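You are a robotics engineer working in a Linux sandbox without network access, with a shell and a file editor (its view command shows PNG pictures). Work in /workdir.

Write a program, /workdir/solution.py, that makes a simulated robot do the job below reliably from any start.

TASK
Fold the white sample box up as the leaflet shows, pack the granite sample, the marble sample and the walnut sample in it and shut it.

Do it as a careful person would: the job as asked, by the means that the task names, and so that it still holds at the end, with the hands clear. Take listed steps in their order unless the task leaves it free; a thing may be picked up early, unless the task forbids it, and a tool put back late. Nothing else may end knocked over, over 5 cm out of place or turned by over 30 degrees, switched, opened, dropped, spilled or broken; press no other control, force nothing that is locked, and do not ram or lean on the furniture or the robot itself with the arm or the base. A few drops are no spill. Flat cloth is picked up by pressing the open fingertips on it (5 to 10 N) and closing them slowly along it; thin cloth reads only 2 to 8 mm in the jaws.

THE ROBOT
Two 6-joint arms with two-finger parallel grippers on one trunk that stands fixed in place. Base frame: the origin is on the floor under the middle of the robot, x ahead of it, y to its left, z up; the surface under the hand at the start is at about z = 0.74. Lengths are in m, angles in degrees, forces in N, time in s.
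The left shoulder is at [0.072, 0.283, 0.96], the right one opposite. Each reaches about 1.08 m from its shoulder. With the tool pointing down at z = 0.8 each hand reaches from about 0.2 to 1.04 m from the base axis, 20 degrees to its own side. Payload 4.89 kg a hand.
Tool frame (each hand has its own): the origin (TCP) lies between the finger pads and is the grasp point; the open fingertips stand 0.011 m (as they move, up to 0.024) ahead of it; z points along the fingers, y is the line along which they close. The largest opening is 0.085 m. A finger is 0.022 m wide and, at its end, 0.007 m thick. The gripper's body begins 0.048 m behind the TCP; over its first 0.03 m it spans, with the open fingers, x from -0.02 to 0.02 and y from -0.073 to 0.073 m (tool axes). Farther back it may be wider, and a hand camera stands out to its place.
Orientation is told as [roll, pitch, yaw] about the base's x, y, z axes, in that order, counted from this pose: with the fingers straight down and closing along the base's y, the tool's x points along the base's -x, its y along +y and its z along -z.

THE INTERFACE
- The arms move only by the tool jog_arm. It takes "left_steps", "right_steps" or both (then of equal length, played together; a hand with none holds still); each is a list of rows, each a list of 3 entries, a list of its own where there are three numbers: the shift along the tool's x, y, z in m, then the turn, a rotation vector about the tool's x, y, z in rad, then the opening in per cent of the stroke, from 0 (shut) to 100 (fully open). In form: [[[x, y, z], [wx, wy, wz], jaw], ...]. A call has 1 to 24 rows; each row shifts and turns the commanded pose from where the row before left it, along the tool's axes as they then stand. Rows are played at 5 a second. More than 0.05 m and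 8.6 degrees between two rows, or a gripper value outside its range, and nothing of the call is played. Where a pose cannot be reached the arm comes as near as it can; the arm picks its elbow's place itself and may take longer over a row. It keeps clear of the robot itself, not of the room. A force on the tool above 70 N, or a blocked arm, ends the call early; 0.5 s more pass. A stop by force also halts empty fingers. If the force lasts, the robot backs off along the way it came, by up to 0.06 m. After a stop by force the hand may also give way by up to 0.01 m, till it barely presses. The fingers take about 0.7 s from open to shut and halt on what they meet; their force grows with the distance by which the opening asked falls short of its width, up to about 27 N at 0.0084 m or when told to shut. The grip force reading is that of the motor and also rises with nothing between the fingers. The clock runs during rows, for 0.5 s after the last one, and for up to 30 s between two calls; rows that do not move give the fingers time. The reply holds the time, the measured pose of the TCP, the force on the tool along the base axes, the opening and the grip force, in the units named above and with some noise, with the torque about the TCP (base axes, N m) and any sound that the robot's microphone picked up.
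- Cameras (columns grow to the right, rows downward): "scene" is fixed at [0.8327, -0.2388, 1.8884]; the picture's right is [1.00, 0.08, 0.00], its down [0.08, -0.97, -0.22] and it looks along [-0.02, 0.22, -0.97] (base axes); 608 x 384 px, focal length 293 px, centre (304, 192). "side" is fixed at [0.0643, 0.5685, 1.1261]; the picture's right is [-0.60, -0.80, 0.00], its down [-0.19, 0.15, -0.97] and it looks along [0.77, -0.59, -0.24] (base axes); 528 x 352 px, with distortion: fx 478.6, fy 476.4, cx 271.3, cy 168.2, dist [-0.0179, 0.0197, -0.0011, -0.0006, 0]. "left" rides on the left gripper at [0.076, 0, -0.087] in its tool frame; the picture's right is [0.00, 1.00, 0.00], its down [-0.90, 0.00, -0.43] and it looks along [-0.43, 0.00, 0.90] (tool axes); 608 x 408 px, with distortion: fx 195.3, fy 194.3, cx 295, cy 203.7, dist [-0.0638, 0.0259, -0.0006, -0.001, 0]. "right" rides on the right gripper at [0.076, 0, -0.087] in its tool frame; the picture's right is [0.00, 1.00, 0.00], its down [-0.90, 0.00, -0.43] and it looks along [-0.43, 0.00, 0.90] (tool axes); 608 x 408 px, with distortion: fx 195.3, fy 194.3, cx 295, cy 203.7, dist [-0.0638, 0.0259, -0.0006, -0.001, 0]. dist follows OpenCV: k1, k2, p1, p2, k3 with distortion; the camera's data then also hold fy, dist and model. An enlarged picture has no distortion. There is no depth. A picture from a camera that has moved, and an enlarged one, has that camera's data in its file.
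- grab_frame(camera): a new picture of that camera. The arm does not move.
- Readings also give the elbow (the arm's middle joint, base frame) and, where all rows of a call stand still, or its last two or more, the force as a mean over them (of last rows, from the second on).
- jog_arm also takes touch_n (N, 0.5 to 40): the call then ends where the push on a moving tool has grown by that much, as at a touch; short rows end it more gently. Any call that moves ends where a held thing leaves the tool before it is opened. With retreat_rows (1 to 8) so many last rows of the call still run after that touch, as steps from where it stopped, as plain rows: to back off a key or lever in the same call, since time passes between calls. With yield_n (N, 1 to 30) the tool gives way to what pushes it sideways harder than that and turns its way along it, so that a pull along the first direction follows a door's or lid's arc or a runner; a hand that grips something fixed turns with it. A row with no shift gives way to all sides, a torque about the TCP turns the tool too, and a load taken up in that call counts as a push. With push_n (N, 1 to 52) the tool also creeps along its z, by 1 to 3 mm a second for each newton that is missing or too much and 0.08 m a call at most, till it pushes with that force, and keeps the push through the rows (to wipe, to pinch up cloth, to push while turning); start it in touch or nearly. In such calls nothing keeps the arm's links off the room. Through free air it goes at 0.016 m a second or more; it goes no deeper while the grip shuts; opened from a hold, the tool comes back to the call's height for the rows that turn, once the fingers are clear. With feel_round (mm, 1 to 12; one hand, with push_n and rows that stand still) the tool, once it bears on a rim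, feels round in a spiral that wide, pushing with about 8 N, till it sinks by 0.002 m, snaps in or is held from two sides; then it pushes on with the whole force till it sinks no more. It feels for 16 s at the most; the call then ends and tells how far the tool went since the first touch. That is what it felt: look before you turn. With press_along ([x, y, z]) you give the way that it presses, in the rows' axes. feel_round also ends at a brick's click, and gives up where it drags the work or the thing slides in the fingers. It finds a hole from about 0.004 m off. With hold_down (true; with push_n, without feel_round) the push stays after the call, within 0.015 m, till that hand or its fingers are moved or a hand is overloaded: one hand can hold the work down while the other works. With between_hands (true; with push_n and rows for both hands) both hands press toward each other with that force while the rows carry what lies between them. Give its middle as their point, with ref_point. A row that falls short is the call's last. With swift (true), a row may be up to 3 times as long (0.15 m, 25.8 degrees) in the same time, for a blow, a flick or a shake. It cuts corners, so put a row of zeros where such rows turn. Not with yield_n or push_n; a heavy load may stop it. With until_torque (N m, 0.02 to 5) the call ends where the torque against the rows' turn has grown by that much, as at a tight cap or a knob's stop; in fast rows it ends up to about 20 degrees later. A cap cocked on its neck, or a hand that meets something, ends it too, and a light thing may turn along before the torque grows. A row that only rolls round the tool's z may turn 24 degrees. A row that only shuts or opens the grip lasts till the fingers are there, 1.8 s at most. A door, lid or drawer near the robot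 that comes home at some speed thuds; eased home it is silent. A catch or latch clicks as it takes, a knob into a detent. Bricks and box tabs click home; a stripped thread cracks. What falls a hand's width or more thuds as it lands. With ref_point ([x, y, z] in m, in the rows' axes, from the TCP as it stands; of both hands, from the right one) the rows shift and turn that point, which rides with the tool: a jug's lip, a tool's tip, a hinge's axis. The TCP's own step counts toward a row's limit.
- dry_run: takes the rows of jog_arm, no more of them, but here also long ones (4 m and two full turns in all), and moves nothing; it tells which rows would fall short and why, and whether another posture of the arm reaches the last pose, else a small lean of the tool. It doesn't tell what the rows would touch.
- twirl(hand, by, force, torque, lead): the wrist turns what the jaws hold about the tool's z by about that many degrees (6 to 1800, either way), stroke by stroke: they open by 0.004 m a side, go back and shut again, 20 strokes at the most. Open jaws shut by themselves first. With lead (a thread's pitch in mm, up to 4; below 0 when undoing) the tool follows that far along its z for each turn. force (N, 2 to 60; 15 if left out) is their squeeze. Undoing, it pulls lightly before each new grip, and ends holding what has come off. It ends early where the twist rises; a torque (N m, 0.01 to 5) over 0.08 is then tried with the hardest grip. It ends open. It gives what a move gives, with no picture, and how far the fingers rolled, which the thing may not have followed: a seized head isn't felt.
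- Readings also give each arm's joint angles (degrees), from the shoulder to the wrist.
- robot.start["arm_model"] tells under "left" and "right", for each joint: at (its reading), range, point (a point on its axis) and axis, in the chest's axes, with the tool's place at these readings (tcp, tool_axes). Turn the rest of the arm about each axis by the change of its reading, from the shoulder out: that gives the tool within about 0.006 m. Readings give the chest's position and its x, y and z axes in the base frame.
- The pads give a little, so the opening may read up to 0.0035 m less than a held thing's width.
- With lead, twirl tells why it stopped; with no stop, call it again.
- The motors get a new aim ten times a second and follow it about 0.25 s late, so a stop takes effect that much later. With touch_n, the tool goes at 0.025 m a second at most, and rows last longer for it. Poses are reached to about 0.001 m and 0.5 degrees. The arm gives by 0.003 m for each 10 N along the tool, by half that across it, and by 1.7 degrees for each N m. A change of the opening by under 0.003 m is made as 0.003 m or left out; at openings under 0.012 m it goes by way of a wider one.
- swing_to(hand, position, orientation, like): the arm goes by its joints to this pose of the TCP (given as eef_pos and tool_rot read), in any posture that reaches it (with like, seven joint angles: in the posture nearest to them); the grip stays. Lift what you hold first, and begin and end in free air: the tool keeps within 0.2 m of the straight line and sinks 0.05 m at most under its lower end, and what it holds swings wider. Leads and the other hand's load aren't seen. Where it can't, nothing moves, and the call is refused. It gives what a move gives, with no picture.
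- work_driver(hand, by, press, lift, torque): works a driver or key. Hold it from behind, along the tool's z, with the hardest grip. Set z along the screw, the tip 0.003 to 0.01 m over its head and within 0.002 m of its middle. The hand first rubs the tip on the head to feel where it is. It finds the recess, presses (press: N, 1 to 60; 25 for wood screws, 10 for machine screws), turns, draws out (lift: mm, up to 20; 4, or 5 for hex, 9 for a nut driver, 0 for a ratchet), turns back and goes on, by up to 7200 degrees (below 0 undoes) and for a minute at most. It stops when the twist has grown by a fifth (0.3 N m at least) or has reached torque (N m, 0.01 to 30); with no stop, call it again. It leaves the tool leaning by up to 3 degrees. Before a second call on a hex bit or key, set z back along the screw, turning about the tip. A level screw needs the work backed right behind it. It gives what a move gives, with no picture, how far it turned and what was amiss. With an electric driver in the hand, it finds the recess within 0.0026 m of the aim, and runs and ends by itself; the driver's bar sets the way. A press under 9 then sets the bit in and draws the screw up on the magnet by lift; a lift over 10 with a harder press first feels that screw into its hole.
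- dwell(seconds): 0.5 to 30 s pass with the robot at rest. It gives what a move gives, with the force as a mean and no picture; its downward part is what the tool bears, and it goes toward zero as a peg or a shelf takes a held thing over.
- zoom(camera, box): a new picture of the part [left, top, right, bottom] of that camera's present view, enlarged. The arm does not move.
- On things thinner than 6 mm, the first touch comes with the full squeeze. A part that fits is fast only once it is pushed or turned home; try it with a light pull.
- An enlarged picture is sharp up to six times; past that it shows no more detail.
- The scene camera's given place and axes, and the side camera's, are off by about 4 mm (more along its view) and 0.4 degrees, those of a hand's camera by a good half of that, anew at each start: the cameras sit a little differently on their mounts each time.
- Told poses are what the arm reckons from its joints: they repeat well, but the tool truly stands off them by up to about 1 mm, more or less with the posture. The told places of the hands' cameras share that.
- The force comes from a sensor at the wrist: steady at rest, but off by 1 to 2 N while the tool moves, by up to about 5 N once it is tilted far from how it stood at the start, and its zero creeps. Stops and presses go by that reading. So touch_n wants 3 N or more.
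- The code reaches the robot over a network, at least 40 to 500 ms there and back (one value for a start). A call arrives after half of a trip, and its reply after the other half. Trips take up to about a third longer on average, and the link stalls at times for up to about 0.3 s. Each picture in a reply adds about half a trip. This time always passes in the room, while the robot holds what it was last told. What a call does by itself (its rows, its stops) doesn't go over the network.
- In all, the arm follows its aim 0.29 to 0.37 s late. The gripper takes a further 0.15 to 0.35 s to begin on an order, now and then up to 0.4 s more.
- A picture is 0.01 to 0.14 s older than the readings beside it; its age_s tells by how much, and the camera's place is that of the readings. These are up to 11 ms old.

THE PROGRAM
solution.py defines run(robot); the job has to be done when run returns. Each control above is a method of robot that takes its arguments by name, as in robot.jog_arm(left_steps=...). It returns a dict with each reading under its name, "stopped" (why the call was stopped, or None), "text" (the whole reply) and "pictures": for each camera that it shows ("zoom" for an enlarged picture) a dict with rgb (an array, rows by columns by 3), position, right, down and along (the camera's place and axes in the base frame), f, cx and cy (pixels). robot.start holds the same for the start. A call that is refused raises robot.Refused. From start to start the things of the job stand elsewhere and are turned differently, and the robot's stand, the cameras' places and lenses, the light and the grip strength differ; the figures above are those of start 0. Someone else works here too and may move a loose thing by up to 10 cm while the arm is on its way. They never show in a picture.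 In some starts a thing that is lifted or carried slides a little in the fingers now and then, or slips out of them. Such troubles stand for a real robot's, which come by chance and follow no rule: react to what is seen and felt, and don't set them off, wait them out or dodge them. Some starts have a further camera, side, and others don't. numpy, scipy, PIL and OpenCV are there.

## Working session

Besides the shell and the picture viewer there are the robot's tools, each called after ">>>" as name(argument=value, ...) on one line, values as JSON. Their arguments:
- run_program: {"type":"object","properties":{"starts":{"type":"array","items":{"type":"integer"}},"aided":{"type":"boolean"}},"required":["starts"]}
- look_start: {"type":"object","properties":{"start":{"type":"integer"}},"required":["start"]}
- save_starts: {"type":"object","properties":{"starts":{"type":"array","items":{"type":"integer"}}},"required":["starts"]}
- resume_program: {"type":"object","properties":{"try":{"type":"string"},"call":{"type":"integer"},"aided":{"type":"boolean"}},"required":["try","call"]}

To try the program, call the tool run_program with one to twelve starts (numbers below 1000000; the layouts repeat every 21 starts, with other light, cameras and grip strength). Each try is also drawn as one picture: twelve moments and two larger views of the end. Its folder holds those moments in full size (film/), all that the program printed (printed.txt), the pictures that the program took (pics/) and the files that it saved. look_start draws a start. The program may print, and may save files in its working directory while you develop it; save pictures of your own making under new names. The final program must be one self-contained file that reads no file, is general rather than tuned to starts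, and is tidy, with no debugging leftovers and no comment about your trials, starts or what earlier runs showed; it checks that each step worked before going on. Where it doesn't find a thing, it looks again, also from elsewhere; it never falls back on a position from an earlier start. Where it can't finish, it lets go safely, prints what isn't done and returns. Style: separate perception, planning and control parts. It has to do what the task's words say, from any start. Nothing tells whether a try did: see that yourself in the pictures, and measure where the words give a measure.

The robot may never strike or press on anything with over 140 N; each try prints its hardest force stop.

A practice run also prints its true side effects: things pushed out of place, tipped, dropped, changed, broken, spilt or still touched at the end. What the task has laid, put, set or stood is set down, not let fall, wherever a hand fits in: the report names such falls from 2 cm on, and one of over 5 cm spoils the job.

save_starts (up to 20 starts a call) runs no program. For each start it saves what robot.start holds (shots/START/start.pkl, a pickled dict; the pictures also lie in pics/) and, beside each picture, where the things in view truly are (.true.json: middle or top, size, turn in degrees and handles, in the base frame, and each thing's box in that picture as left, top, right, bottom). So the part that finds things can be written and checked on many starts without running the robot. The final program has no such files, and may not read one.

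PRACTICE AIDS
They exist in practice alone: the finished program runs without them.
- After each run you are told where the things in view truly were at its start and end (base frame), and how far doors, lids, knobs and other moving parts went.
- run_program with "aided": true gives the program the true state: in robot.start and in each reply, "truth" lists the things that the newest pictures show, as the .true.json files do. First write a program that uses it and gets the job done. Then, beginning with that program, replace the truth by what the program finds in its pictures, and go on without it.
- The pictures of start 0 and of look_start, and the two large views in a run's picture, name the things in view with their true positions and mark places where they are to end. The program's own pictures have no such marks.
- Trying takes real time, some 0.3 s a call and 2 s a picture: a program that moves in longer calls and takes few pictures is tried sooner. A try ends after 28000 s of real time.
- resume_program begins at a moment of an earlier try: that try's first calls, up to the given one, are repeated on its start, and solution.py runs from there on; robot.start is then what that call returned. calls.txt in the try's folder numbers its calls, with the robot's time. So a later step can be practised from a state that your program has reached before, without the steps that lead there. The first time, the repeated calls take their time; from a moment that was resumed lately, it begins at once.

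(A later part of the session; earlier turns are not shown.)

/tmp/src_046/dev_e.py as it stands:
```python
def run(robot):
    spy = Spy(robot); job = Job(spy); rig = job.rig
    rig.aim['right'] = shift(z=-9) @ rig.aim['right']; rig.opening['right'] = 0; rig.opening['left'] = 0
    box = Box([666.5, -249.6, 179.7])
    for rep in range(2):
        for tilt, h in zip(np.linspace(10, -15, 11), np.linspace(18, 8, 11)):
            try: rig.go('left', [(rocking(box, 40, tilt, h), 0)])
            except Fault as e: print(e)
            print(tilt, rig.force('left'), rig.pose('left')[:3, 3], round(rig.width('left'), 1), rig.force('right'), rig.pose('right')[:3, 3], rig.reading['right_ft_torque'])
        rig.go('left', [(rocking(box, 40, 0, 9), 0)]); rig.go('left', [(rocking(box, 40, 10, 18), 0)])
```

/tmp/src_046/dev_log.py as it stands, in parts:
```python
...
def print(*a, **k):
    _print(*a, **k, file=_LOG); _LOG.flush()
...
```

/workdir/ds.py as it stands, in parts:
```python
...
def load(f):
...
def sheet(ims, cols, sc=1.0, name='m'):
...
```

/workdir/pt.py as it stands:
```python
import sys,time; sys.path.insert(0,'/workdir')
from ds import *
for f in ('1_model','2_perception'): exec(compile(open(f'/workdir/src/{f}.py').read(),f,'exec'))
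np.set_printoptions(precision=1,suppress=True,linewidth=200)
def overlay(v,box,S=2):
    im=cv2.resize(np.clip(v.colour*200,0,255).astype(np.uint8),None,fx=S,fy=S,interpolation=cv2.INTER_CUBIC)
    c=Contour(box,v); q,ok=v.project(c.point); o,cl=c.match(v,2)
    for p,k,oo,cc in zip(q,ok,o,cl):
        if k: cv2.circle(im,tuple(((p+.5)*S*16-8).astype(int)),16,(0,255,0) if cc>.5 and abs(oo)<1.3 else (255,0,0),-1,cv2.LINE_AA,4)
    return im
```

```bash
cd /workdir && sed -n 1,300p src/5_job.py
```

```text
# ======================================================================================
# The job
# ======================================================================================

CARD_GRIP = (1.0, 6.0)
SIDES = ('side_r', 'side_l')
EARS = ('ear_fr', 'ear_fl', 'ear_br', 'ear_bl')
FRONT = ('front', 'rim', 'inner')
LID_PARTS = ('back', 'lid', 'wing_l', 'wing_r', 'flap')
LOCKED = {'front': 89, 'rim': 82, 'inner': 97, 'side_r': 89, 'side_l': 89, 'ear_fr': 90, 'ear_fl': 90}
RAISED = 72.0  # a crease that rests at this angle or more counts as folded
OVERBENT = 147.0
CREEP = 10.0  # seconds for which an overbent crease is held, so that it takes a set
ATTEMPTS = 7


class Job:
    def __init__(self, robot):
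        self.robot, self.rig, self.troubles = robot, Rig(robot), (Fault, robot.Refused)
        self.cameras = {hand: Camera() for hand in HANDS}
        self.box = self.edge = None
        self.samples, self.packed, self.slipped = {}, [], False

    # ---- looking

    def picture(self, hand):
        return View(self.robot.grab_frame(camera=hand)['pictures'][hand], self.cameras[hand], self.rig.width(hand))

    def look(self, poses):
        with suppress(OutOfReach):
            self.rig.move({hand: [(there, STROKE)] + [there] * 2 for hand, there in poses.items()})
        return [self.picture(hand) for hand in poses]

    def park(self, *hands):
        self.rig.move({hand: PARK[hand] for hand in hands or HANDS})

    def survey(self):
        """Finds the blank, the table's edge and the samples, and calibrates the hands' cameras."""
        self.rig.move({hand: shift(z=max(0, 1050 - self.rig.aim[hand][2, 3])) @ self.rig.aim[hand] for hand in HANDS})
        for poses in table_views():
            views = self.look(poses)
            blank = find_blank(views)
            if blank:
                views += self.look(next(box_views(blank.point(0, 60))))
                self.box = calibrate(views, blank)
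                if self.box:
                    break
        else:
            raise Fault('the blank is not in sight')
        self.edge = find_edge(views, self.box)
        self.samples = find_samples(views[:2], self.box, self.edge)
        if len(self.samples) < len(SAMPLES):
            self.park('right')
            self.locate_samples()

    def measure(self, *free):
        """Updates the box's place and the named creases from a picture of each hand."""
        middle = (0, 130, 40) if 'back' in free else (0, 60, 0) if self.unfolded(SIDES) else (0, 0, 0)
        for poses in box_views(self.box.point(*middle)):
            box = fit_box(self.look(poses), self.box, free)
            if box:
                self.box = box
                return box
        raise Fault('the box is not in sight')

    def locate_samples(self):
        """Looks the table over, from one place after another till all samples that are not packed show."""
        self.samples = {}
        for there in sample_views():
            self.samples.update(find_samples(self.look({'left': there}), self.box, self.edge))
            self.samples = {name: place for name, place in self.samples.items() if name not in self.packed}
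            if len(self.samples) + len(self.packed) == len(SAMPLES):
                return

    def unfolded(self, names):
        return [name for name in names if self.box.angles[name] < RAISED]

    # ---- folding

    def hold_down(self, crease):
        """Sets a hand down on the box; returns the hand that is to fold the crease, and the one that holds."""
        holder, u, v, heading, lean = HOLDS[crease]
        self.park()
        self.rig.press(holder, pressing(self.box.point(u, v, CARD), heading, lean), 20)
        return HANDS[holder == 'left'], holder

    def let_go(self, hand, holder):
        self.rig.rise(hand, 80)
        self.park(hand)
        self.rig.lift_off(holder)
        self.park(holder)

    def drag_blank(self, goal):
        """Drags the blank under two fingertips, a little too far because they slip."""
        rig, box = self.rig, self.box
        error = np.append((goal - box.place)[:2], wrap(goal[2] - box.place[2]))
        route = route_blank(box, goal + error * [0.15, 0.1, 0.3], self.samples.values(), self.edge)
        spots = {'left': box.point(0, -125, CARD), 'right': box.point(-30, 230, CARD)}
        self.park()
        for hand, heading in (('left', -60), ('right', 75)):
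            rig.press(hand, pressing(spots[hand], heading), 10)
        seen = fit_box([self.picture(hand) for hand in HANDS], box, ())
        if seen and norm((seen.place - box.place)[:2]) < 15:
            motions = [on_table(*place) @ inv(box.pose) for place in route]
            rig.move({hand: [shift(*(apply(motion, spot) - spot)) @ rig.aim[hand] for motion in motions]
                      for hand, spot in spots.items()})
            self.box = box.moved(goal)
        rig.lift_off(*HANDS)

    def bring_to_edge(self, goal):
        """Gets the blank near enough to its place for the near side wall to overhang the table's edge."""
        for _ in range(5):
            error = self.box.place - goal
            if -35 < error[0] < 25 and abs(error[1]) < 35 and abs(wrap(error[2])) < 7:
                return
            self.drag_blank(goal)
            self.measure(*SIDES)
        raise Fault('the blank does not slide to the edge')

    def raise_sides(self):
        """The left hand creases the near wall and tips the box up by it; the right hand takes the far wall."""
        if not self.unfolded(SIDES):
            return
        rig, goal = self.rig, folding_place(self.samples.values(), self.edge)
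        self.bring_to_edge(goal)
        self.park()
        rest = self.box.angles['side_r']
        rig.go('left', [(near_pinch(self.box, 90, 200), 55), shift(-30) @ near_pinch(self.box, (90 + rest) / 2, 130),
                        near_pinch(self.box, rest, 70)])
        rig.ease('left', near_pinch(self.box, rest))
        rig.grasp('left', *CARD_GRIP)
        self.box = self.box.moved(goal)
        rig.go('left', near_pinch(self.box, rest), step=5, turn=1)
        rig.go('left', [near_pinch(self.box, angle) for angle in np.linspace(rest, OVERBENT, 24)[1:]])
        self.box = self.box.folded(side_r=85)
        rig.wait(CREEP + 2)
        rig.go('left', [near_pinch(self.box, angle) for angle in np.linspace(OVERBENT, 86, 10)])
        if self.unfolded(['side_l']):
            self.raise_far_side()
        else:
            self.back_off('left')
        self.measure(*SIDES, *EARS)
        if self.unfolded(SIDES):
            raise Fault('a side wall does not stand')

    def raise_far_side(self, tip=65):
        rig, box, tipped = self.rig, self.box, self.edge.tipped
        rest = box.angles['side_l']
        tipping = [tipped(angle) @ near_pinch(box, 86) for angle in np.linspace(0, tip, 12)]
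        rig.go('left', tipping)
        try:
            rig.go('right', [(tipped(tip) @ far_pinch(box, rest, 110), STROKE), tipped(tip) @ far_pinch(box, rest, 80)])
            rig.ease('right', tipped(tip) @ far_pinch(box, rest))
            rig.grasp('right', *CARD_GRIP)
        except Fault:
            self.back_off('right')
            if rig.held['left']:
                rig.go('left', tipping[::-1])
            raise
        rig.release('left', 34)
        rig.go('left', [tipped(tip) @ near_pinch(box, 86, 90), shift(z=150) @ tipped(tip) @ near_pinch(box, 86, 120)])
        rig.go('right', [tipped(tip * (1 - part)) @ far_pinch(box, rest + (75 - rest) * part)
                         for part in np.linspace(0, 1, 14)[1:]])
        rig.go('right', [far_pinch(box, angle) for angle in np.linspace(75, OVERBENT, 14)[1:]])
        self.box = box.folded(side_l=87, **dict.fromkeys(EARS, -9))
        rig.wait(CREEP + 2)
        rig.go('right', [far_pinch(box, angle) for angle in np.linspace(OVERBENT, 88, 10)])
        rig.release('right', 30)
        rig.rise('right', 150)

    def take_tray(self, grip, thickness):
        rig, there = self.rig, self.box.pose @ grip
        self.park()
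        rig.go('right', [(shift(z=70) @ there, 28), shift(z=35) @ there])
        rig.ease('right', there)
        rig.grasp('right', *thickness)

    def slide_tray(self, goal, tolerance):
        """Takes the tray by a wall and slides it to a place, unless it is within (x, y, yaw) of that."""
        rig = self.rig
        for _ in range(3):
            box = self.box
            start = np.append(box.place[:2], goal[2] + wrap(box.place[2] - goal[2]))
            if (np.abs(start - goal) < tolerance).all():
                return
            grip, thickness = (SIDE_GRIP, CARD_GRIP) if self.unfolded(FRONT) else (FRONT_GRIP, (5, 15))
            self.take_tray(grip, thickness)
            rig.go('right', [on_table(*place) @ grip for place in between(start, goal, 8, 4.3)])
            self.box = box.moved(goal)
            rig.release('right', 25)
            rig.rise('right', 100)
            self.measure(*LID_PARTS[:2] if abs(wrap(goal[2] - 90)) < 45 else ())
        raise Fault('the tray does not stay where it is slid')

    def fold_ear(self, name):
        rig = self.rig
        if not self.unfolded([name]):
            return
        self.slide_tray(folding_place(self.samples.values(), self.edge), (15, 40, 8))
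        box, camera = self.box, -1 if name.endswith('r') else 1
        rest = box.angles[name]
        hand, holder = self.hold_down(name)
        rig.go(hand, [(ear_pinch(box, name, rest, camera, 70), 38), ear_pinch(box, name, rest, camera, 35)])
        rig.ease(hand, ear_pinch(box, name, rest, camera))
        rig.grasp(hand, *CARD_GRIP)
        rig.go(hand, [ear_pinch(box, name, angle, camera) for angle in np.linspace(rest, 145, 22)[1:]])
        self.box = box.folded(**{name: 85})
        rig.wait(CREEP)
        rig.go(hand, [ear_pinch(box, name, angle, camera) for angle in np.linspace(145, 85, 9)[1:]])
        rig.release(hand, 25)
        rig.go(hand, ear_pinch(box, name, 85, camera, 70))
        self.let_go(hand, holder)
        self.measure(name)
        if self.unfolded([name]):
            raise Fault('it does not stay in')

    def roll_front_wall(self):
        """Raises the front wall, rolls it over the ears and clicks its tabs home."""
        rig = self.rig
        if not rig.clicks:
            self.slide_tray(folding_place(self.samples.values(), self.edge), (6, 40, 2.5))
            hand, holder = self.hold_down('front')
            self.double_front_wall()
            self.lock_tabs()
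            rig.release(hand, 22)
            rig.go(hand, rocking(self.box, 0, 70))
            self.let_go(hand, holder)
        if not rig.clicks:
            raise Fault('the tabs did not click home')
        self.box = self.box.folded(**LOCKED)
        self.measure()

    def double_front_wall(self):
        """Takes the wall up from where it rests; lying flat, it is hooked by its overhanging corner."""
        rig, box = self.rig, self.box
        front, bend = box.angles['front'], box.angles['rim'] + box.angles['inner']
        if not self.unfolded(FRONT):
            rig.go('left', [(rocking(box, 0, 110), 34), rocking(box, 0, 60)])
            rig.ease('left', rocking(box, 0, 14))
            return
        if bend < 55:
            rig.go('left', [hooking(box, front, bend, offset) for offset in ((25, 80), (18, 25))])
            rig.ease('left', [hooking(box, front, bend, offset) for offset in ((14, -6), (0, -6))])
            rig.go('left', [hooking(box, angle, max(bend, min(angle, 12))) for angle in np.arange(front, 67, 5)]
                   + [rolling(box, 68, 12, 48, 20), rolling(box, 72, 12, 47, 45)]
                   + [rolling(box, angle, 12, 45, 45, 34) for angle in (76, 80, 85, 90)])
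        else:
            rig.go('left', [rolling(box, 90, 12, 45, 45, 34, offset) for offset in ((45, 60), (45, 10))])
            rig.go('left', [rolling(box, 90, 12, 45, 45, 34, offset) for offset in ((45, -15), (0, -15))], step=8)
        rig.go('left', [rolling_over(box, angle) for angle in range(22, 156, 7)])
        self.box = box.folded(**LOCKED)

    def lock_tabs(self):
        """Rocks the shut fingers on the doubled wall: that walks the tabs over the floor, then into their slots."""
        rig, strokes = self.rig, ((8, 13), (0, 12))
        for attempt in range(16):
            for tilt, height in strokes:
                if not (rig.clicks and tilt):
                    rig.go('left', [(rocking(self.box, tilt, height), 0)] * 2, turn=5)
            if rig.clicks or rig.width('left') < 2 * CARD:
                return
            lift = 3 * min(attempt // 3, 3)
            if rig.width('left') < 3 * CARD + 2:
                strokes = ((10, 15 + lift), (-6, 10), (-12 - lift, 8), (0, 9))
            else:
                strokes = ((-14, 10), (2, 14 + lift))

    def turn_lid_to_robot(self):
        """Swings the tray round, so that the lid overhangs the table's edge."""
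        self.slide_tray(packing_place(self.samples.values(), self.edge), (9, 35, 5))

    def raise_back_wall(self):
        """Lifts the lid by a wing till the back wall stands, and lets it sink again."""
        self.turn_lid_to_robot()
        rig, box = self.rig, self.box
        rest = box.angles['back']

        def grip(angle, gap=15):
            return pinching(box.folded(back=angle), 'wing_l', 0, gap, -20)

        hand, holder = self.hold_down('back')
        rig.go(hand, [(grip(rest + 40, 100), 60), grip(rest, 70)])
        rig.ease(hand, grip(rest))
        rig.grasp(hand, *CARD_GRIP)
        rig.go(hand, [grip(angle) for angle in np.linspace(rest, 92, 20)[1:]])
        self.box = box.folded(back=36)
        rig.wait(CREEP)
        rig.go(hand, [grip(angle) for angle in np.linspace(92, 42, 10)[1:]])
        rig.release(hand, 42)
        rig.go(hand, grip(42, 90))
        self.let_go(hand, holder)
        if self.measure(*LID_PARTS).angles['back'] < 18:
            raise Fault('the back wall lies flat again')

    def crease_tuck(self, name, hand, grip):
        """Overbends a wing or the flap, so that it rests at about a right angle."""
        rig, rest = self.rig, self.box.angles[name]
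        rig.go(hand, [(shift(z=40) @ grip(rest, 90), 68), grip(rest, 60)])
        rig.ease(hand, grip(rest))
        rig.grasp(hand, *CARD_GRIP)
```

```bash
cd /workdir && sed -n 300,570p src/5_job.py; cat src/dev_e.py src/dev_log.py src/dev_spy.py
```

```text
        rig.grasp(hand, *CARD_GRIP)
        rig.go(hand, [grip(angle) for angle in np.linspace(rest, 150, 24)[1:]])
        self.box = self.box.folded(**{name: 88})
        rig.wait(CREEP)
        rig.go(hand, [grip(angle) for angle in np.linspace(150, 90, 9)[1:]])
        rig.release(hand, 34)
        rig.go(hand, grip(90, 90))

    def crease_wing(self, name):
        hand, holder = self.hold_down(name)
        self.crease_tuck(name, hand, partial(tuck_pinch, self.box, name, WING_LEANS[name], 1))
        self.let_go(hand, holder)

    def crease_flap(self):
        self.park()
        rest = self.box.angles['flap']
        for hand, lean, flip in FLAP_GRIPS:
            grip = partial(tuck_pinch, self.box, 'flap', lean, flip)
            if self.rig.reaches(hand, [shift(z=40) @ grip(rest, 90)] + [grip(angle) for angle in np.linspace(rest, 157, 8)]):
                self.crease_tuck('flap', hand, grip)
                self.rig.rise(hand, 80)
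                return
        raise Fault('neither hand reaches it')

    def fold_tuck(self, name):
        if not self.unfolded([name]):
            return
        self.turn_lid_to_robot()
        if name == 'flap':
            self.crease_flap()
        else:
            self.crease_wing(name)
        self.measure(*LID_PARTS)
        if self.unfolded([name]):
            raise Fault('it does not stay up')

    # ---- packing

    def obstacles(self, name):
        others = [sample_outline(place) for other, place in self.samples.items() if other != name]
        tray = [self.box.point(u, v)[:2] for u in np.linspace(-100, 100, 11) for v in np.linspace(-104, 104, 11)]
        return np.vstack(others + [tray])

    def slide_sample(self, name):
        rig, place = self.rig, self.samples[name]
        way = next(slides(place, self.obstacles(name), self.edge), None)
        if way is None:
            raise Fault(f'there is no room to draw the {name} sample nearer')
        heading = bearing(place[:2] - LEFT_ARM_BASE) - 8
        rig.press('left', pressing(np.append(place[:2], TABLE + SAMPLE[2]), heading, 48), 8)
        rig.go('left', shift(*way[:2]) @ rig.aim['left'], step=8)
        rig.lift_off('left')

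    def free_sample(self, name):
        """Finds a sample and slides it till the left hand can take it."""
        for _ in range(4):
            self.locate_samples()
            if name not in self.samples:
                raise Fault(f'the {name} sample is not in sight')
            place = self.samples[name]
            grip = sample_grip(place)
            if (grip_opening(place, self.obstacles(name))
                    and self.rig.reaches('left', [grip @ shift(z=-100), shift(z=70) @ grip, grip])):
                return
            self.slide_sample(name)
        raise Fault(f'the {name} sample cannot be reached')

    def take_sample(self, name):
        """Grips a sample after a close look; returns the pose of the grip."""
        rig, place = self.rig, self.samples[name]
        views = self.look({'left': sample_grip(place) @ shift(z=-100)})
        seen = find_samples(views, self.box, self.edge).get(name)
        if seen is None or norm((seen - place)[:2]) > 15:
            raise Fault(f'the {name} sample has moved')
        place = self.samples[name] = seen
        grip, opening = sample_grip(place), grip_opening(place, self.obstacles(name))
        if not opening:
            raise Fault(f'there is no room for the fingers beside the {name} sample')
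        rig.go('left', [(grip @ shift(z=-60), opening), grip @ shift(z=-30)], step=20)
        rig.ease('left', grip)
        rig.grasp('left', 40, 48)
        if abs(sample_shift(self.picture('left'), place)) > 8:
            raise Fault(f'the {name} sample does not lie in the middle of the fingers')
        return grip

    def carry(self, grip, put):
        """Carries a sample over the tray's wall and lowers it; tells whether it came to rest where it should."""
        rig = self.rig
        self.slipped = True
        rig.go('left', [shift(z=60) @ grip, shift(z=57) @ put], step=25)
        touched = rig.go('left', shift(z=-8) @ put, step=5, touch=5)
        self.slipped = False
        return touched and rig.aim['left'][2, 3] < put[2, 3] + 12

    def pack(self, name):
        rig = self.rig
        if self.slipped:
            self.retrieve(name)
            self.slipped = False
        if name in self.packed:
            return
        self.turn_lid_to_robot()
        self.park('right')
        self.free_sample(name)
        put = shift(z=CARD) @ sample_grip(packed_place(self.box, len(self.packed)))
        grip = self.take_sample(name)
        if not self.carry(grip, put):
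            self.carry(put, grip)
            raise Fault('it does not come to rest on the floor of the box')
        rig.release('left', 56)
        self.packed.append(name)
        rig.rise('left', 90)

    def retrieve(self, name):
        """Gets a sample that has slipped on to the tray or into it back on to the table."""
        rig = self.rig
        for _ in range(5):
            box, walls = self.box, tray_walls(self.box)
            self.park('right')
            place = find_stray([self.look({'left': there})[0] for there in tray_views(box)], box, name)
            if place is None or clearance(walls, [place[:2]]) > 75:
                return
            top = pressing(np.append(place[:2], TABLE + CARD + SAMPLE[2]), box.place[2] + 180, 30)
            raised = rig.touch_down('left', top)
            rig.lift_off('left')
            others = [sample_outline(packed_place(box, number)) for number in range(len(self.packed))]
            inside, flat = in_tray(box, place), raised < 4
            if flat and not inside:
                return
            if flat and len(self.packed) == len(SAMPLES) - 1:
                self.packed.append(name)
                return
            obstacles = np.vstack([walls] + (others if flat else []))
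            opening = grip_opening(place, obstacles)
            if not (inside and opening and self.lift_out(name, place, max(raised, 0), opening)):
                self.nudge(top, None if flat else overhang(box, place), way_to_open(box, place, obstacles))
            self.measure()
        raise Fault('it cannot be got out of the tray')

    def lift_out(self, name, place, raised, opening):
        rig = self.rig
        grip = shift(z=CARD + raised) @ sample_grip(place)
        rig.go('left', [(shift(z=70) @ grip, opening), shift(z=40) @ grip], step=20)
        rig.go('left', grip, step=5, touch=5)
        rig.set_opening('left', 0)
        gripped = 40 < rig.width('left') < 50
        if gripped:
            rig.grasp('left', 40, 50)
            self.carry(rig.aim['left'], shift(z=min(raised, 6)) @ sample_grip(self.samples[name]))
        rig.release('left', opening)
        rig.rise('left', 90)
        return gripped

    def nudge(self, top, jutting, way):
        """While the right hand holds the tray, pushes a sample off the wall that it leans on, or else drags it."""
        rig = self.rig
        self.take_tray(FAR_SIDE_GRIP, CARD_GRIP)
        if jutting is None:
            rig.press('left', top, 7, 42)
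            rig.go('left', shift(*way) @ rig.aim['left'], step=6)
        else:
            above_wall = shift(z=WALL + CARD / 2 + 3 - CARD - SAMPLE[2]) @ top
            rig.go('left', [(shift(*75 * jutting + 60 * Z) @ above_wall, 0)])
            rig.ease('left', [shift(*75 * jutting) @ above_wall, shift(*-5 * jutting) @ above_wall])
        rig.lift_off('left')
        rig.release('right', 25)
        rig.rise('right', 100)

    # ---- shutting

    def shut(self):
        """Swings the lid over with a fingertip, draws the flap in behind the front wall and presses it home."""
        self.measure(*LID_PARTS)
        self.turn_lid_to_robot()
        rig, box = self.rig, self.box
        back, start = box.angles['back'], box.angles['back'] + box.angles['lid']
        self.park()
        rig.go('right', [(shift(z=60) @ lid_push(box, back, start, -150, 15), 0), lid_push(box, back, start, -140, 18)])
        rig.go('right', lid_push(box, back, start, -70, 18), step=20)
        rig.go('right', [lid_push(box, max(back, np.interp(slope, [35, 80, 140], [33, 65, 90])), slope)
                         for slope in np.linspace(start, 145, 34)[1:]])
        self.box = box.folded(back=89, lid=91)
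        rig.go('right', [straddling(box, 155, 0, 0)] + [straddling(box, 160, opening, 0) for opening in (0, 12, 24, 36, 46)])
        rig.go('right', [straddling(box, 162, 46, tilt) for tilt in (8, 16, 24, 28)])
        rig.go('right', [straddling(box, 163, *grip) for grip in ((40, 30), (35, 33), (31, 36), (31, 36))])
        rig.ease('right', [straddling(box, slope, 31, 36 - 0.7 * (slope - 163)) for slope in (165, 167, 169, 171, 172)])
        rig.go('right', [straddling(box, 172, 42, tilt) for tilt in (25, 16, 8, 0, -6)]
               + [straddling(box, 173, opening, -6) for opening in (30, 15, 0, 0)])
        rig.ease('right', [straddling(box, slope, 0, 0) for slope in (175, 178, 181)])
        rig.wait(3)
        rig.lift_off('right')
        self.measure('back', 'lid')
        if self.box.angles['back'] + self.box.angles['lid'] < 176:
            raise Fault('the lid does not stay shut')

    # ---- the whole

    def back_off(self, hand):
        """Sets down what the hand carries, lets go and withdraws."""
        rig = self.rig
        if rig.held[hand] and rig.width(hand) > 30:
            rig.go(hand, shift(z=TABLE + 10 - rig.aim[hand][2, 3]) @ rig.aim[hand], step=5, touch=5)
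        if rig.held[hand] or rig.width(hand) > 1:
            rig.release(hand, min(STROKE, rig.width(hand) + 20))
        if rig.aim[hand][2, 3] < 1000:
            with suppress(OutOfReach):
                rig.go(hand, rig.aim[hand] @ shift(z=-60), step=15)
            with suppress(OutOfReach):
                rig.rise(hand, max(0, 1000 - rig.aim[hand][2, 3]))

    def clear_hands(self):
        for hand in sorted(HANDS, key=lambda hand: -self.rig.aim[hand][2, 3]):
            for _ in range(3):
                try:
                    self.back_off(hand)
                    break
                except self.troubles as trouble:
                    print(f'While withdrawing the {hand} hand: {trouble}.')

    def steps(self):
        """What is to be done, how, and the creases that have to be measured before another attempt."""
        def ear(what, name):
            return f'fold the {what} ear in', partial(self.fold_ear, name), (*SIDES, name)

        def tuck(what, name):
            return f'fold the {what} up', partial(self.fold_tuck, name), LID_PARTS

        return [('find the things', self.survey, ()),
                ('raise the side walls', self.raise_sides, SIDES + EARS),
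                ear('right front', 'ear_fr'), ear('left front', 'ear_fl'),
                ('roll the front wall over', self.roll_front_wall, ('front',)),
                ear('right back', 'ear_br'), ear('left back', 'ear_bl'),
                ('raise the back wall', self.raise_back_wall, LID_PARTS),
                tuck('left wing', 'wing_l'), tuck('right wing', 'wing_r'), tuck('flap', 'flap'),
                *[(f'pack the {name} sample', partial(self.pack, name), LID_PARTS) for name in SAMPLES],
                ('shut the box', self.shut, LID_PARTS)]

    def attempt(self, what, step, creases):
        for number in range(ATTEMPTS):
            try:
                if number and creases:
                    self.park()
                    self.measure(*creases)
                step()
                return True
            except self.troubles as trouble:
                print(f'Trying to {what}: {trouble}.')
                self.clear_hands()
        return False

    def run(self):
        steps = self.steps()
        while steps and self.attempt(*steps[0]):
            steps.pop(0)
        if steps:
            print('Not done: ' + '; '.join(what for what, *_ in steps) + '.')
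        else:
            print('The samples are packed and the box is shut.')
        self.attempt('park the hands', self.park, None)


def run(robot):
    Job(robot).run()
import os, random
def setup(robot):
    spy = Spy(robot); job = Job(spy)
    job.edge = Edge(EDGE, 0.); spy.grab_frame(camera='scene'); job.box = spy.box().folded(**LOCKED, ear_br=85, ear_bl=85, back=32, lid=0, wing_l=86, wing_r=86, flap=86); job.rig.clicks = 2
    for h, (e, w, t) in CAMERAS.items(): c = job.cameras[h]; c.error, c.white, c.table = np.array(e), np.array(w), np.array(t)
    job.measure(*LID_PARTS); spy.pics = []
    job.packed = [n for n, p in spy.samples().items() if np.abs(apply(inv(job.box.pose), [p[0], p[1], 750])[:2]).max() < 100]
    job.samples = {n: p for n, p in spy.samples().items() if n not in job.packed}
    return spy, job
def state(spy, name):
    t = spy.T[name + ' sample']; b = spy.box()
    return f"{name[:3]} uvz {apply(inv(b.pose), 1000 * np.array(t['centre'])).round()} yaw {wrap(t['yaw'] + 90 - b.place[2], 180):.0f} tilt {t['tilt']} top {1000 * t['foot_top_z'][1] - 740:.0f} box {b.place.round()}"
def run(robot):
    spy, job = setup(robot); rnd = random.Random(os.urandom(4)); G = globals(); real = G.get('find_stray'); left = dict(DROPS)
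    def find_stray(views, box, name, *a):
        T = spy.samples()[name]; p = real(views, box, name, *a) if real else T
        print('    stray', spy.n, state(spy, name), 'err', None if p is None else wrap(p - T, 180).round(), [state(spy, n)[:32] for n in job.packed])
        spy.pics = spy.pics[-len(views):]; spy.dump('stray', name=name, box=(box.place, box.angles), cams=CAMERAS, packed=list(job.packed), place=T)
        return p
    G['find_stray'] = find_stray
    def log(k):
        f = getattr(job, k)
        def g(*a):
            r = f(*a); print('     ', k, [np.round(x) if k == 'lift_out' else np.round(x, 1) for x in a[1:] if x is not None][-2:], r); return r
        setattr(job, k, g)
    log('nudge'); log('lift_out')
    carry = job.carry
    def dropping(grip, put):
        name = next(n for n in SAMPLES if n not in job.packed)
        if left[name] and in_tray(job.box, put[:3, 3]):
            left[name] -= 1; rig = job.rig; job.slipped = True
            a, b = shift(z=60) @ grip, shift(z=57) @ put; rig.go('left', a, step=25)
            track = [p for p, _ in rig._track('left', b, 2, 8)]; want = rnd.uniform(*SPAN); uv = lambda p: apply(inv(job.box.pose), apply(p, [0, 0, 15]))[:2]
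            there = min(track, key=lambda p: abs(np.abs(uv(p)).max() - want))
            rig.go('left', there, step=25); rig.release('left', 72); print('DROP', name, uv(there).round()); raise Fault('dropped')
        return carry(grip, put)
    job.carry = dropping; G['ATTEMPTS'] = 12
    for what, step, creases in job.steps()[11 + len(job.packed):]:
        print('==', what, spy.n)
        if not job.attempt(what, step, creases): print('FAILED'); break
    spy.grab_frame(camera='scene'); print('END', [state(spy, n) for n in SAMPLES])
EDGE = 600.; DROPS = dict(granite=3, marble=3, walnut=3); SPAN = (50, 130)


# ================= dev only
import pickle, traceback, time as _time
np.set_printoptions(precision=1, suppress=True, linewidth=200)
_TR = open('trace.txt', 'w'); _LOG = open('log.txt', 'w'); _print = print
def print(*a, **k):
    _print(*a, **k, file=_LOG); _LOG.flush()
_NAMES = {'right side':'side_r','left side':'side_l','right front ear':'ear_fr','left front ear':'ear_fl','right back ear':'ear_br','left back ear':'ear_bl','front wall':'front','wall top':'rim','inner wall':'inner','back wall':'back','lid':'lid','right lid wing':'wing_r','left lid wing':'wing_l','lid flap':'flap'}
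class Spy:
    def __init__(s, robot):
        s.r = robot; s.start = robot.start; s.Refused = robot.Refused; s.T = {}; s.n = 0; s.t = 0; s.pics = []; s.take(robot.start); s.shown = {}; s.stamp = {}
    def take(s, r):
        s.t = r.get('time', s.t)
        for t in r.get('truth') or []:
            n = t['name'].replace('white sample box ', ''); s.T[_NAMES.get(n, n)] = dict(t, t=s.t)
        if 'left_eef_pos' in r and r.get('text'):
            for l in r['text'].split('\n'):
                if not l.startswith(('time','left_','right_','chest','left joints allow','right joints allow','taken')) and 'as much as was asked' not in l and 'so far' not in l and 'left the tool' not in l and 'push on the tool had grown' not in l and 'touch' not in l: print('   NOTE', s.n, s.t, l[:170])
        return r
    def __getattr__(s, k):
        def f(**kw):
            r = getattr(s.r, k)(**kw); s.n += 1; s.take(r)
            if k in ('grab_frame', 'zoom') and kw['camera'] in HANDS:
                p = dict(r['pictures']['zoom' if k == 'zoom' else kw['camera']]); p['png'] = cv2.imencode('.png', p.pop('rgb'))[1]; p['hand'] = kw['camera']; s.pics.append(p)
            if k in ('jog_arm', 'dwell'):
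                fr = __import__('sys')._getframe(); w = []
                while fr:
                    if isinstance(fr.f_locals.get('self'), Job): w.append(f'{fr.f_code.co_name}:{fr.f_lineno}')
                    fr = fr.f_back
                _TR.write(f"{s.n} {s.t} {w[:1]} " + ' '.join(f"{h[0]}{'*' if h + '_steps' in kw else ' '} p={1000 * np.array(r[h + '_eef_pos'])} F={np.array(r[h + '_contact_force'])} w={1000 * r[h + '_gripper_width']:.1f}/{r[h + '_grip_force']:.0f}" for h in HANDS) + f" {(r['stopped'] or '')[11:62]}\n"); _TR.flush()
            if k == 'dry_run' and 'short' in r['text']: print('   DRY', r['text'][:150])
            return r
        return f
    def box(s, guess=None):
        b = s.T.get('white sample box')
        if b is None: return None
        c = 1000 * np.array(b['centre']); yaw = b['yaw']; num = den = 0
        a = {k: s.T[k]['now'] for k in CREASES if k in s.T and s.T[k]['t'] > s.t - 3}
        for k in ('front', 'back', 'side_r', 'side_l'):
            if k in a and 'pivot' in s.T[k]:
                d = 1000 * np.array(s.T[k]['pivot']) - c; num += wrap(bearing(d) - bearing(CREASES[k][2]) - yaw); den += 1
        return Box([c[0], c[1], (yaw + num / (den + 1)) % 360], {**(guess.angles if guess else {}), **a})
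    def samples(s):
        return {n: np.array([*(1000 * np.array(s.T[n + ' sample']['centre'][:2])), s.T[n + ' sample']['yaw'] + 90]) for n in SAMPLES if n + ' sample' in s.T}
    def changed(s, b):
        c = {k: v for k, v in b.angles.items() if abs(v - s.shown.get(k, 0)) > 1.5}; s.shown.update(c)
        return ' '.join(f'{k}={v:.0f}' for k, v in c.items())
    def dump(s, kind, **kw):
        with open('data.pkl', 'ab') as f: pickle.dump(dict(kind=kind, n=s.n, pics=s.pics, truth=s.T, t=s.t, **kw), f)
        s.pics = []
FIRST, LAST = 0, 99
def run(robot):
    spy = Spy(robot); job = Job(spy); G = globals(); O = {k: G[k] for k in ('fit_box', 'find_samples', 'calibrate', 'find_edge', 'sample_shift', 'refine')}; Q = [0]
    aided = bool(robot.start.get('truth')); last = {}
    def tb():
        b = spy.box() if aided else None
        return b
    def refine(*a):
        r = O['refine'](*a); Q[0] = r[2]; return r
    def calibrate(views, blank):
        b = O['calibrate'](views, blank); T = tb()
        print('  blank', b and b.place, f'q{Q[0]:.2f}', 'err', b and T and wrap(b.place - T.place))
        if spy.pics: spy.dump('survey' if len(views) == 2 else 'box', box=T and (T.place, T.angles), samples=spy.samples(), guess=(blank.place, blank.angles), free=())
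        return b
    def find_edge(*a):
        e = O['find_edge'](*a); print('  edge', round(e.x, 1), round(e.heading, 1)); return e
    def fit_box(views, guess, free):
        b = O['fit_box'](views, guess, free); T = spy.box(guess) if aided else None
        bad = b and T and {n: f'{b.angles[n]:.0f}/{T.angles[n]:.0f}' for n in CREASES if abs(b.angles[n] - T.angles[n]) > (4 if n in free else 8)}
        print(f'  box {spy.n} t={spy.t}', b and b.place, f'q{Q[0]:.2f}', 'err', b and T and wrap(b.place - T.place), (T or b) and spy.changed(T or b), bad or '', 'TILT %s' % spy.T['white sample box']['tilt'] if aided and spy.T['white sample box']['tilt'] > 1 else '', 'JUMP %s' % wrap(b.place - guess.place) if b and norm((b.place - guess.place)[:2]) > 15 else '')
        spy.dump('box', guess=(guess.place, guess.angles), free=free, box=T and (T.place, T.angles), samples=spy.samples(), fit=b and (b.place, b.angles)); return b
    def find_samples(views, box, edge):
        S = O['find_samples'](views, box, edge); T = spy.samples()
        print(f'  samples {spy.n}', ' '.join(f"{k[:3]}{p.round()}" + (f" e{wrap(p - T[k], 180).round()}" if k in T else '') for k, p in S.items()), [f'MOVED {k} {wrap(T[k] - last[k], 360).round()}' for k in T if k in last and k not in job.packed and norm((T[k] - last[k])[:2]) > 5] or '')
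        last.update(T)
        if spy.pics: spy.dump('samples', box=(box.place, box.angles), samples=T)
        return S
    def sample_shift(view, place):
        s = O['sample_shift'](view, place); print('  shift', s, 'width', job.rig.width('left')); spy.dump('grip', place=place, samples=spy.samples(), width=job.rig.width('left')); return s
    G.update(refine=refine, calibrate=calibrate, find_edge=find_edge, fit_box=fit_box, find_samples=find_samples, sample_shift=sample_shift)
    steps = job.steps()
    def wrapstep(what, step, creases):
        def f():
            print(f'== {what} call {spy.n} t={spy.t}')
            try: return step()
            except job.troubles as e:
                print('FAULT', spy.n, spy.t, [l.strip().split(', ')[-1][3:] + l.split('line')[1].split(',')[0] for l in traceback.format_exc().split('\n') if ', in ' in l][1:], {h: (job.rig.pose(h)[:3, 3].round(), job.rig.force(h), job.rig.width(h)) for h in HANDS}); raise
        return what, f, creases
    job.steps = lambda: [wrapstep(*s) for s in steps[FIRST:LAST]]
    if FIRST:
        job.edge = Edge(600., 0.); spy.grab_frame(camera='scene'); job.box = spy.box()
        job.samples = {n: p for n, p in spy.samples().items() if np.abs(apply(inv(job.box.pose), [p[0], p[1], 750])[:2]).max() > 100}
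        job.packed = [n for n in SAMPLES if n not in job.samples]
        for h, (e, w, t) in CAMERAS.items(): c = job.cameras[h]; c.error, c.white, c.table = np.array(e), np.array(w), np.array(t)
    job.run()
    print('CAMERAS =', {h: tuple(np.round(np.float64(x), 3).tolist() for x in (c.error, c.white, c.table)) for h, c in job.cameras.items() if c.white is not None})
    if aided:
        spy.grab_frame(camera='scene'); b = spy.box()
        print('END t', spy.t, b.place, {k: round(v) for k, v in b.angles.items()}, {n: np.append(apply(inv(b.pose), 1000 * np.array(spy.T[n + ' sample']['centre'])), wrap(p[2] - b.place[2], 180)).round() for n, p in spy.samples().items()})
```

```bash
cd /workdir && cat ds.py /tmp/v.py; ls runs | tail -20; head -60 runs/048_start9/log.txt; python3 - <<'E'
import pickle
f=open('runs/048_start9/data.pkl','rb'); n=0
while True:
    try: d=pickle.load(f)
    except EOFError: break
    print(n, d['kind'], d['n'], d['name'], d['place'].round(), len(d['pics']), d['truth'][d['name']+' sample']['tilt']); n+=1
    if n>20: break
E
```

```text
import pickle, glob, cv2, numpy as np
def load(f):
    out=[]
    with open(f if f.endswith('pkl') else f'/workdir/runs/{f}/data.pkl','rb') as fh:
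        while 1:
            try: d=pickle.load(fh)
            except EOFError: break
            for p in d['pics']: p['rgb']=cv2.imdecode(p['png'],1)
            out.append(d)
    return out
def sheet(ims, cols, sc=1.0, name='m'):
    ims=[cv2.resize(i,None,fx=sc,fy=sc,interpolation=cv2.INTER_AREA if sc<1 else cv2.INTER_CUBIC) for i in ims]
    h=max(i.shape[0] for i in ims); w=max(i.shape[1] for i in ims)
    M=np.zeros((h*((len(ims)+cols-1)//cols),w*cols,3),np.uint8)
    for k,i in enumerate(ims):
        if i.ndim==2: i=np.dstack([i]*3)
        M[h*(k//cols):h*(k//cols)+i.shape[0],w*(k%cols):w*(k%cols)+i.shape[1]]=i
    cv2.imwrite(f'/workdir/pics/{name}.png',M[...,::-1]); print(M.shape)
exec(open('/workdir/pt.py').read())
import re
def cams(r):
    L=open(f'/workdir/runs/{r}/log.txt').read(); d=eval(re.search('CAMERAS = (.*)',L).group(1)); C={h:Camera() for h in HANDS}
    for h,(e,w,t) in d.items(): C[h].error,C[h].white,C[h].table=np.array(e),np.array(w),np.array(t)
    return C
if __name__=='__main__':
  ims=[]
  for r,n in (('046_start2',306),('046_start8',301)):
    D=load(r); C=cams(r); d=[d for d in D if d['n']==n][0]; V=[View(p,C[p['hand']]) for p in d['pics']]
    ims+=[overlay(v,Box(*d['box']))[:620] for v in V]
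  sheet(ims,2,.7)
043_start3
043_start4
043_start5
043_start6
044_start6
045_start6
046_start10
046_start12
046_start13
046_start14
046_start19
046_start2
046_start4
046_start5
046_start6
046_start7
046_start8
046_start9
047_start9
048_start9
== pack the granite sample 4
DROP granite [53.  8.]
Trying to pack the granite sample: dropped.
    stray 42 gra uvz [53.  7. 13.] yaw -85 tilt 0 top 23 box [ 750. -170.   82.] err [0. 0. 0.] []
      lift_out [np.int64(0), np.float64(63.0)] True
    stray 63 gra uvz [320. 134.  10.] yaw -65 tilt 0 top 20 box [ 751. -169.   82.] err [0. 0. 0.] []
DROP granite [127.  44.]
Trying to pack the granite sample: dropped.
    stray 91 gra uvz [127.  59.  10.] yaw -88 tilt 0 top 20 box [ 749. -174.   82.] err [0. 0. 0.] []
DROP granite [128.  76.]
Trying to pack the granite sample: dropped.
    stray 129 gra uvz [127.  75.  10.] yaw -87 tilt 0 top 20 box [ 749. -174.   82.] err [0. 0. 0.] []
== pack the marble sample 155
DROP marble [ 97. -20.]
Trying to pack the marble sample: dropped.
    stray 181 mar uvz [ 96. -22.  54.] yaw -83 tilt 1 top 65 box [ 749. -174.   82.] err [0. 0. 0.] ['gra uvz [-24. -31.  13.] yaw -89']
      nudge [array([0.2, 1. , 0. ]), array([-12.2, -68.9])] None
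    stray 204 mar uvz [ 77. -22.  25.] yaw -12 tilt 90 top 48 box [ 750. -175.   82.] err [0. 0. 0.] ['gra uvz [-24. -31.  13.] yaw -89']
      nudge [array([0.3, 1. , 0. ]), array([-38.6, -46. ])] None
    stray 227 mar uvz [ 77. -22.  25.] yaw -12 tilt 90 top 48 box [ 750. -176.   82.] err [0. 0. 0.] ['gra uvz [-24. -31.  13.] yaw -89']
      nudge [array([0.3, 1. , 0. ]), array([-30., -52.])] None
    stray 250 mar uvz [ 78. -22.  25.] yaw -12 tilt 90 top 48 box [ 750. -177.   82.] err [0. 0. 0.] ['gra uvz [-23. -30.  13.] yaw -89']
      nudge [array([0.3, 1. , 0. ]), array([-30., -52.])] None
    stray 273 mar uvz [ 77. -22.  25.] yaw -12 tilt 90 top 48 box [ 751. -178.   82.] err [0. 0. 0.] ['gra uvz [-24. -31.  13.] yaw 90 ']
      nudge [array([0.3, 1. , 0. ]), array([-38.6, -46. ])] None
Trying to pack the marble sample: it cannot be got out of the tray.
    stray 304 mar uvz [ 78. -22.  25.] yaw -13 tilt 90 top 48 box [ 751. -179.   82.] err [0. 0. 0.] ['gra uvz [-23. -31.  13.] yaw -90']
      nudge [array([0.3, 1. , 0. ]), array([-30., -52.])] None
    stray 327 mar uvz [ 78. -22.  25.] yaw -13 tilt 90 top 48 box [ 752. -180.   82.] err [0. 0. 0.] ['gra uvz [-23. -31.  13.] yaw -90']
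      nudge [array([0.3, 1. , 0. ]), array([-30., -52.])] None
    stray 350 mar uvz [ 78. -22.  25.] yaw -12 tilt 90 top 48 box [ 752. -181.   81.] err [0. 0. 0.] ['gra uvz [-23. -31.  13.] yaw -89']
      nudge [array([0.3, 1. , 0. ]), array([-30., -52.])] None
    stray 373 mar uvz [ 77. -21.  25.] yaw -12 tilt 90 top 48 box [ 753. -181.   81.] err [0. 0. 0.] ['gra uvz [-23. -31.  13.] yaw -89']
      nudge [array([0.3, 1. , 0. ]), array([-30., -52.])] None
    stray 396 mar uvz [ 77. -21.  25.] yaw -13 tilt 90 top 48 box [ 754. -182.   81.] err [0. 0. 0.] ['gra uvz [-24. -30.  13.] yaw -89']
      nudge [array([0.3, 0.9, 0. ]), array([-30., -52.])] None
Trying to pack the marble sample: it cannot be got out of the tray.
    stray 427 mar uvz [ 78. -22.  25.] yaw -13 tilt 90 top 48 box [ 754. -183.   81.] err [0. 0. 0.] ['gra uvz [-23. -31.  13.] yaw -90']
      nudge [array([0.3, 0.9, 0. ]), array([-38.6, -46. ])] None
    stray 450 mar uvz [ 78. -22.  25.] yaw -13 tilt 90 top 48 box [ 754. -184.   81.] err [0. 0. 0.] ['gra uvz [-22. -31.  13.] yaw -90']
      nudge [array([0.3, 0.9, 0. ]), array([-30., -52.])] None
    stray 473 mar uvz [ 78. -21.  25.] yaw -12 tilt 90 top 48 box [ 755. -184.   80.] err [0. 0. 0.] ['gra uvz [-23. -30.  13.] yaw -89']
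      nudge [array([0.3, 0.9, 0. ]), array([-38.6, -46. ])] None
    stray 496 mar uvz [ 78. -21.  25.] yaw -12 tilt 90 top 48 box [ 756. -184.   80.] err [0. 0. 0.] ['gra uvz [-23. -30.  13.] yaw -89']
      nudge [array([0.3, 0.9, 0. ]), array([-30., -52.])] None
    stray 519 mar uvz [ 77. -22.  25.] yaw -13 tilt 90 top 48 box [ 756. -185.   80.] err [0. 0. 0.] ['gra uvz [-23. -30.  13.] yaw -89']
      nudge [array([0.3, 0.9, 0. ]), array([-38.6, -46. ])] None
Trying to pack the marble sample: it cannot be got out of the tray.
    stray 550 mar uvz [ 77. -21.  25.] yaw -14 tilt 90 top 48 box [ 757. -186.   80.] err [0. 0. 0.] ['gra uvz [-23. -31.  13.] yaw -90']
      nudge [array([0.4, 0.9, 0. ]), array([-38.6, -46. ])] None
    stray 573 mar uvz [ 78. -22.  25.] yaw -13 tilt 90 top 48 box [ 757. -187.   80.] err [0. 0. 0.] ['gra uvz [-23. -31.  13.] yaw -90']
      nudge [array([0.3, 0.9, 0. ]), array([-38.6, -46. ])] None
    stray 596 mar uvz [ 78. -21.  25.] yaw -12 tilt 90 top 48 box [ 758. -188.   79.] err [0. 0. 0.] ['gra uvz [-23. -31.  13.] yaw -89']
      nudge [array([0.3, 0.9, 0. ]), array([-38.6, -46. ])] None
    stray 619 mar uvz [ 79. -21.  25.] yaw -12 tilt 90 top 48 box [ 758. -188.   79.] err [0. 0. 0.] ['gra uvz [-22. -31.  13.] yaw -89']
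      nudge [array([0.3, 0.9, 0. ]), array([-38.6, -46. ])] None
    stray 642 mar uvz [ 78. -21.  25.] yaw -13 tilt 90 top 48 box [ 759. -189.   79.] err [0. 0. 0.] ['gra uvz [-23. -30.  13.] yaw -90']
      nudge [array([0.4, 0.9, 0. ]), array([-38.6, -46. ])] None
Trying to pack the marble sample: it cannot be got out of the tray.
    stray 673 mar uvz [ 78. -22.  25.] yaw -12 tilt 90 top 48 box [ 759. -190.   78.] err [0. 0. 0.] ['gra uvz [-22. -31.  13.] yaw -89']
0 stray 42 granite [ 750. -117.   -3.] 2 0
1 stray 63 granite [661. 166.  17.] 2 0
2 stray 91 granite [708. -40.  -6.] 2 0
3 stray 129 granite [692. -38.  -5.] 2 0
4 stray 181 marble [784. -82. 179.] 2 1
5 stray 204 marble [ 782. -102.  250.] 2 90
6 stray 227 marble [ 782. -103.  250.] 2 90
7 stray 250 marble [ 783. -103.  250.] 2 90
8 stray 273 marble [ 783. -105.  250.] 2 90
9 stray 304 marble [ 784. -105.  249.] 2 90
10 stray 327 marble [ 785. -106.  249.] 2 90
11 stray 350 marble [ 786. -107.  249.] 2 90
12 stray 373 marble [ 786. -108.  249.] 2 90
13 stray 396 marble [ 787. -109.  248.] 2 90
14 stray 427 marble [ 788. -110.  248.] 2 90
15 stray 450 marble [ 788. -110.  248.] 2 90
16 stray 473 marble [ 789. -111.  248.] 2 90
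17 stray 496 marble [ 790. -111.  248.] 2 90
18 stray 519 marble [ 791. -113.  247.] 2 90
19 stray 550 marble [ 792. -114.  246.] 2 90
20 stray 573 marble [ 793. -114.  247.] 2 90
```

```bash
cd /workdir && cat pt.py; python3 - <<'E'
from ds import *
D=load('048_start9')
sheet([p['rgb'] for k in (0,2,4,5) for p in D[k]['pics']],2,0.9)
E
```

```text
import sys,time; sys.path.insert(0,'/workdir')
from ds import *
for f in ('1_model','2_perception'): exec(compile(open(f'/workdir/src/{f}.py').read(),f,'exec'))
np.set_printoptions(precision=1,suppress=True,linewidth=200)
def overlay(v,box,S=2):
    im=cv2.resize(np.clip(v.colour*200,0,255).astype(np.uint8),None,fx=S,fy=S,interpolation=cv2.INTER_CUBIC)
    c=Contour(box,v); q,ok=v.project(c.point); o,cl=c.match(v,2)
    for p,k,oo,cc in zip(q,ok,o,cl):
        if k: cv2.circle(im,tuple(((p+.5)*S*16-8).astype(int)),16,(0,255,0) if cc>.5 and abs(oo)<1.3 else (255,0,0),-1,cv2.LINE_AA,4)
    return im
(1468, 1094, 3)
```

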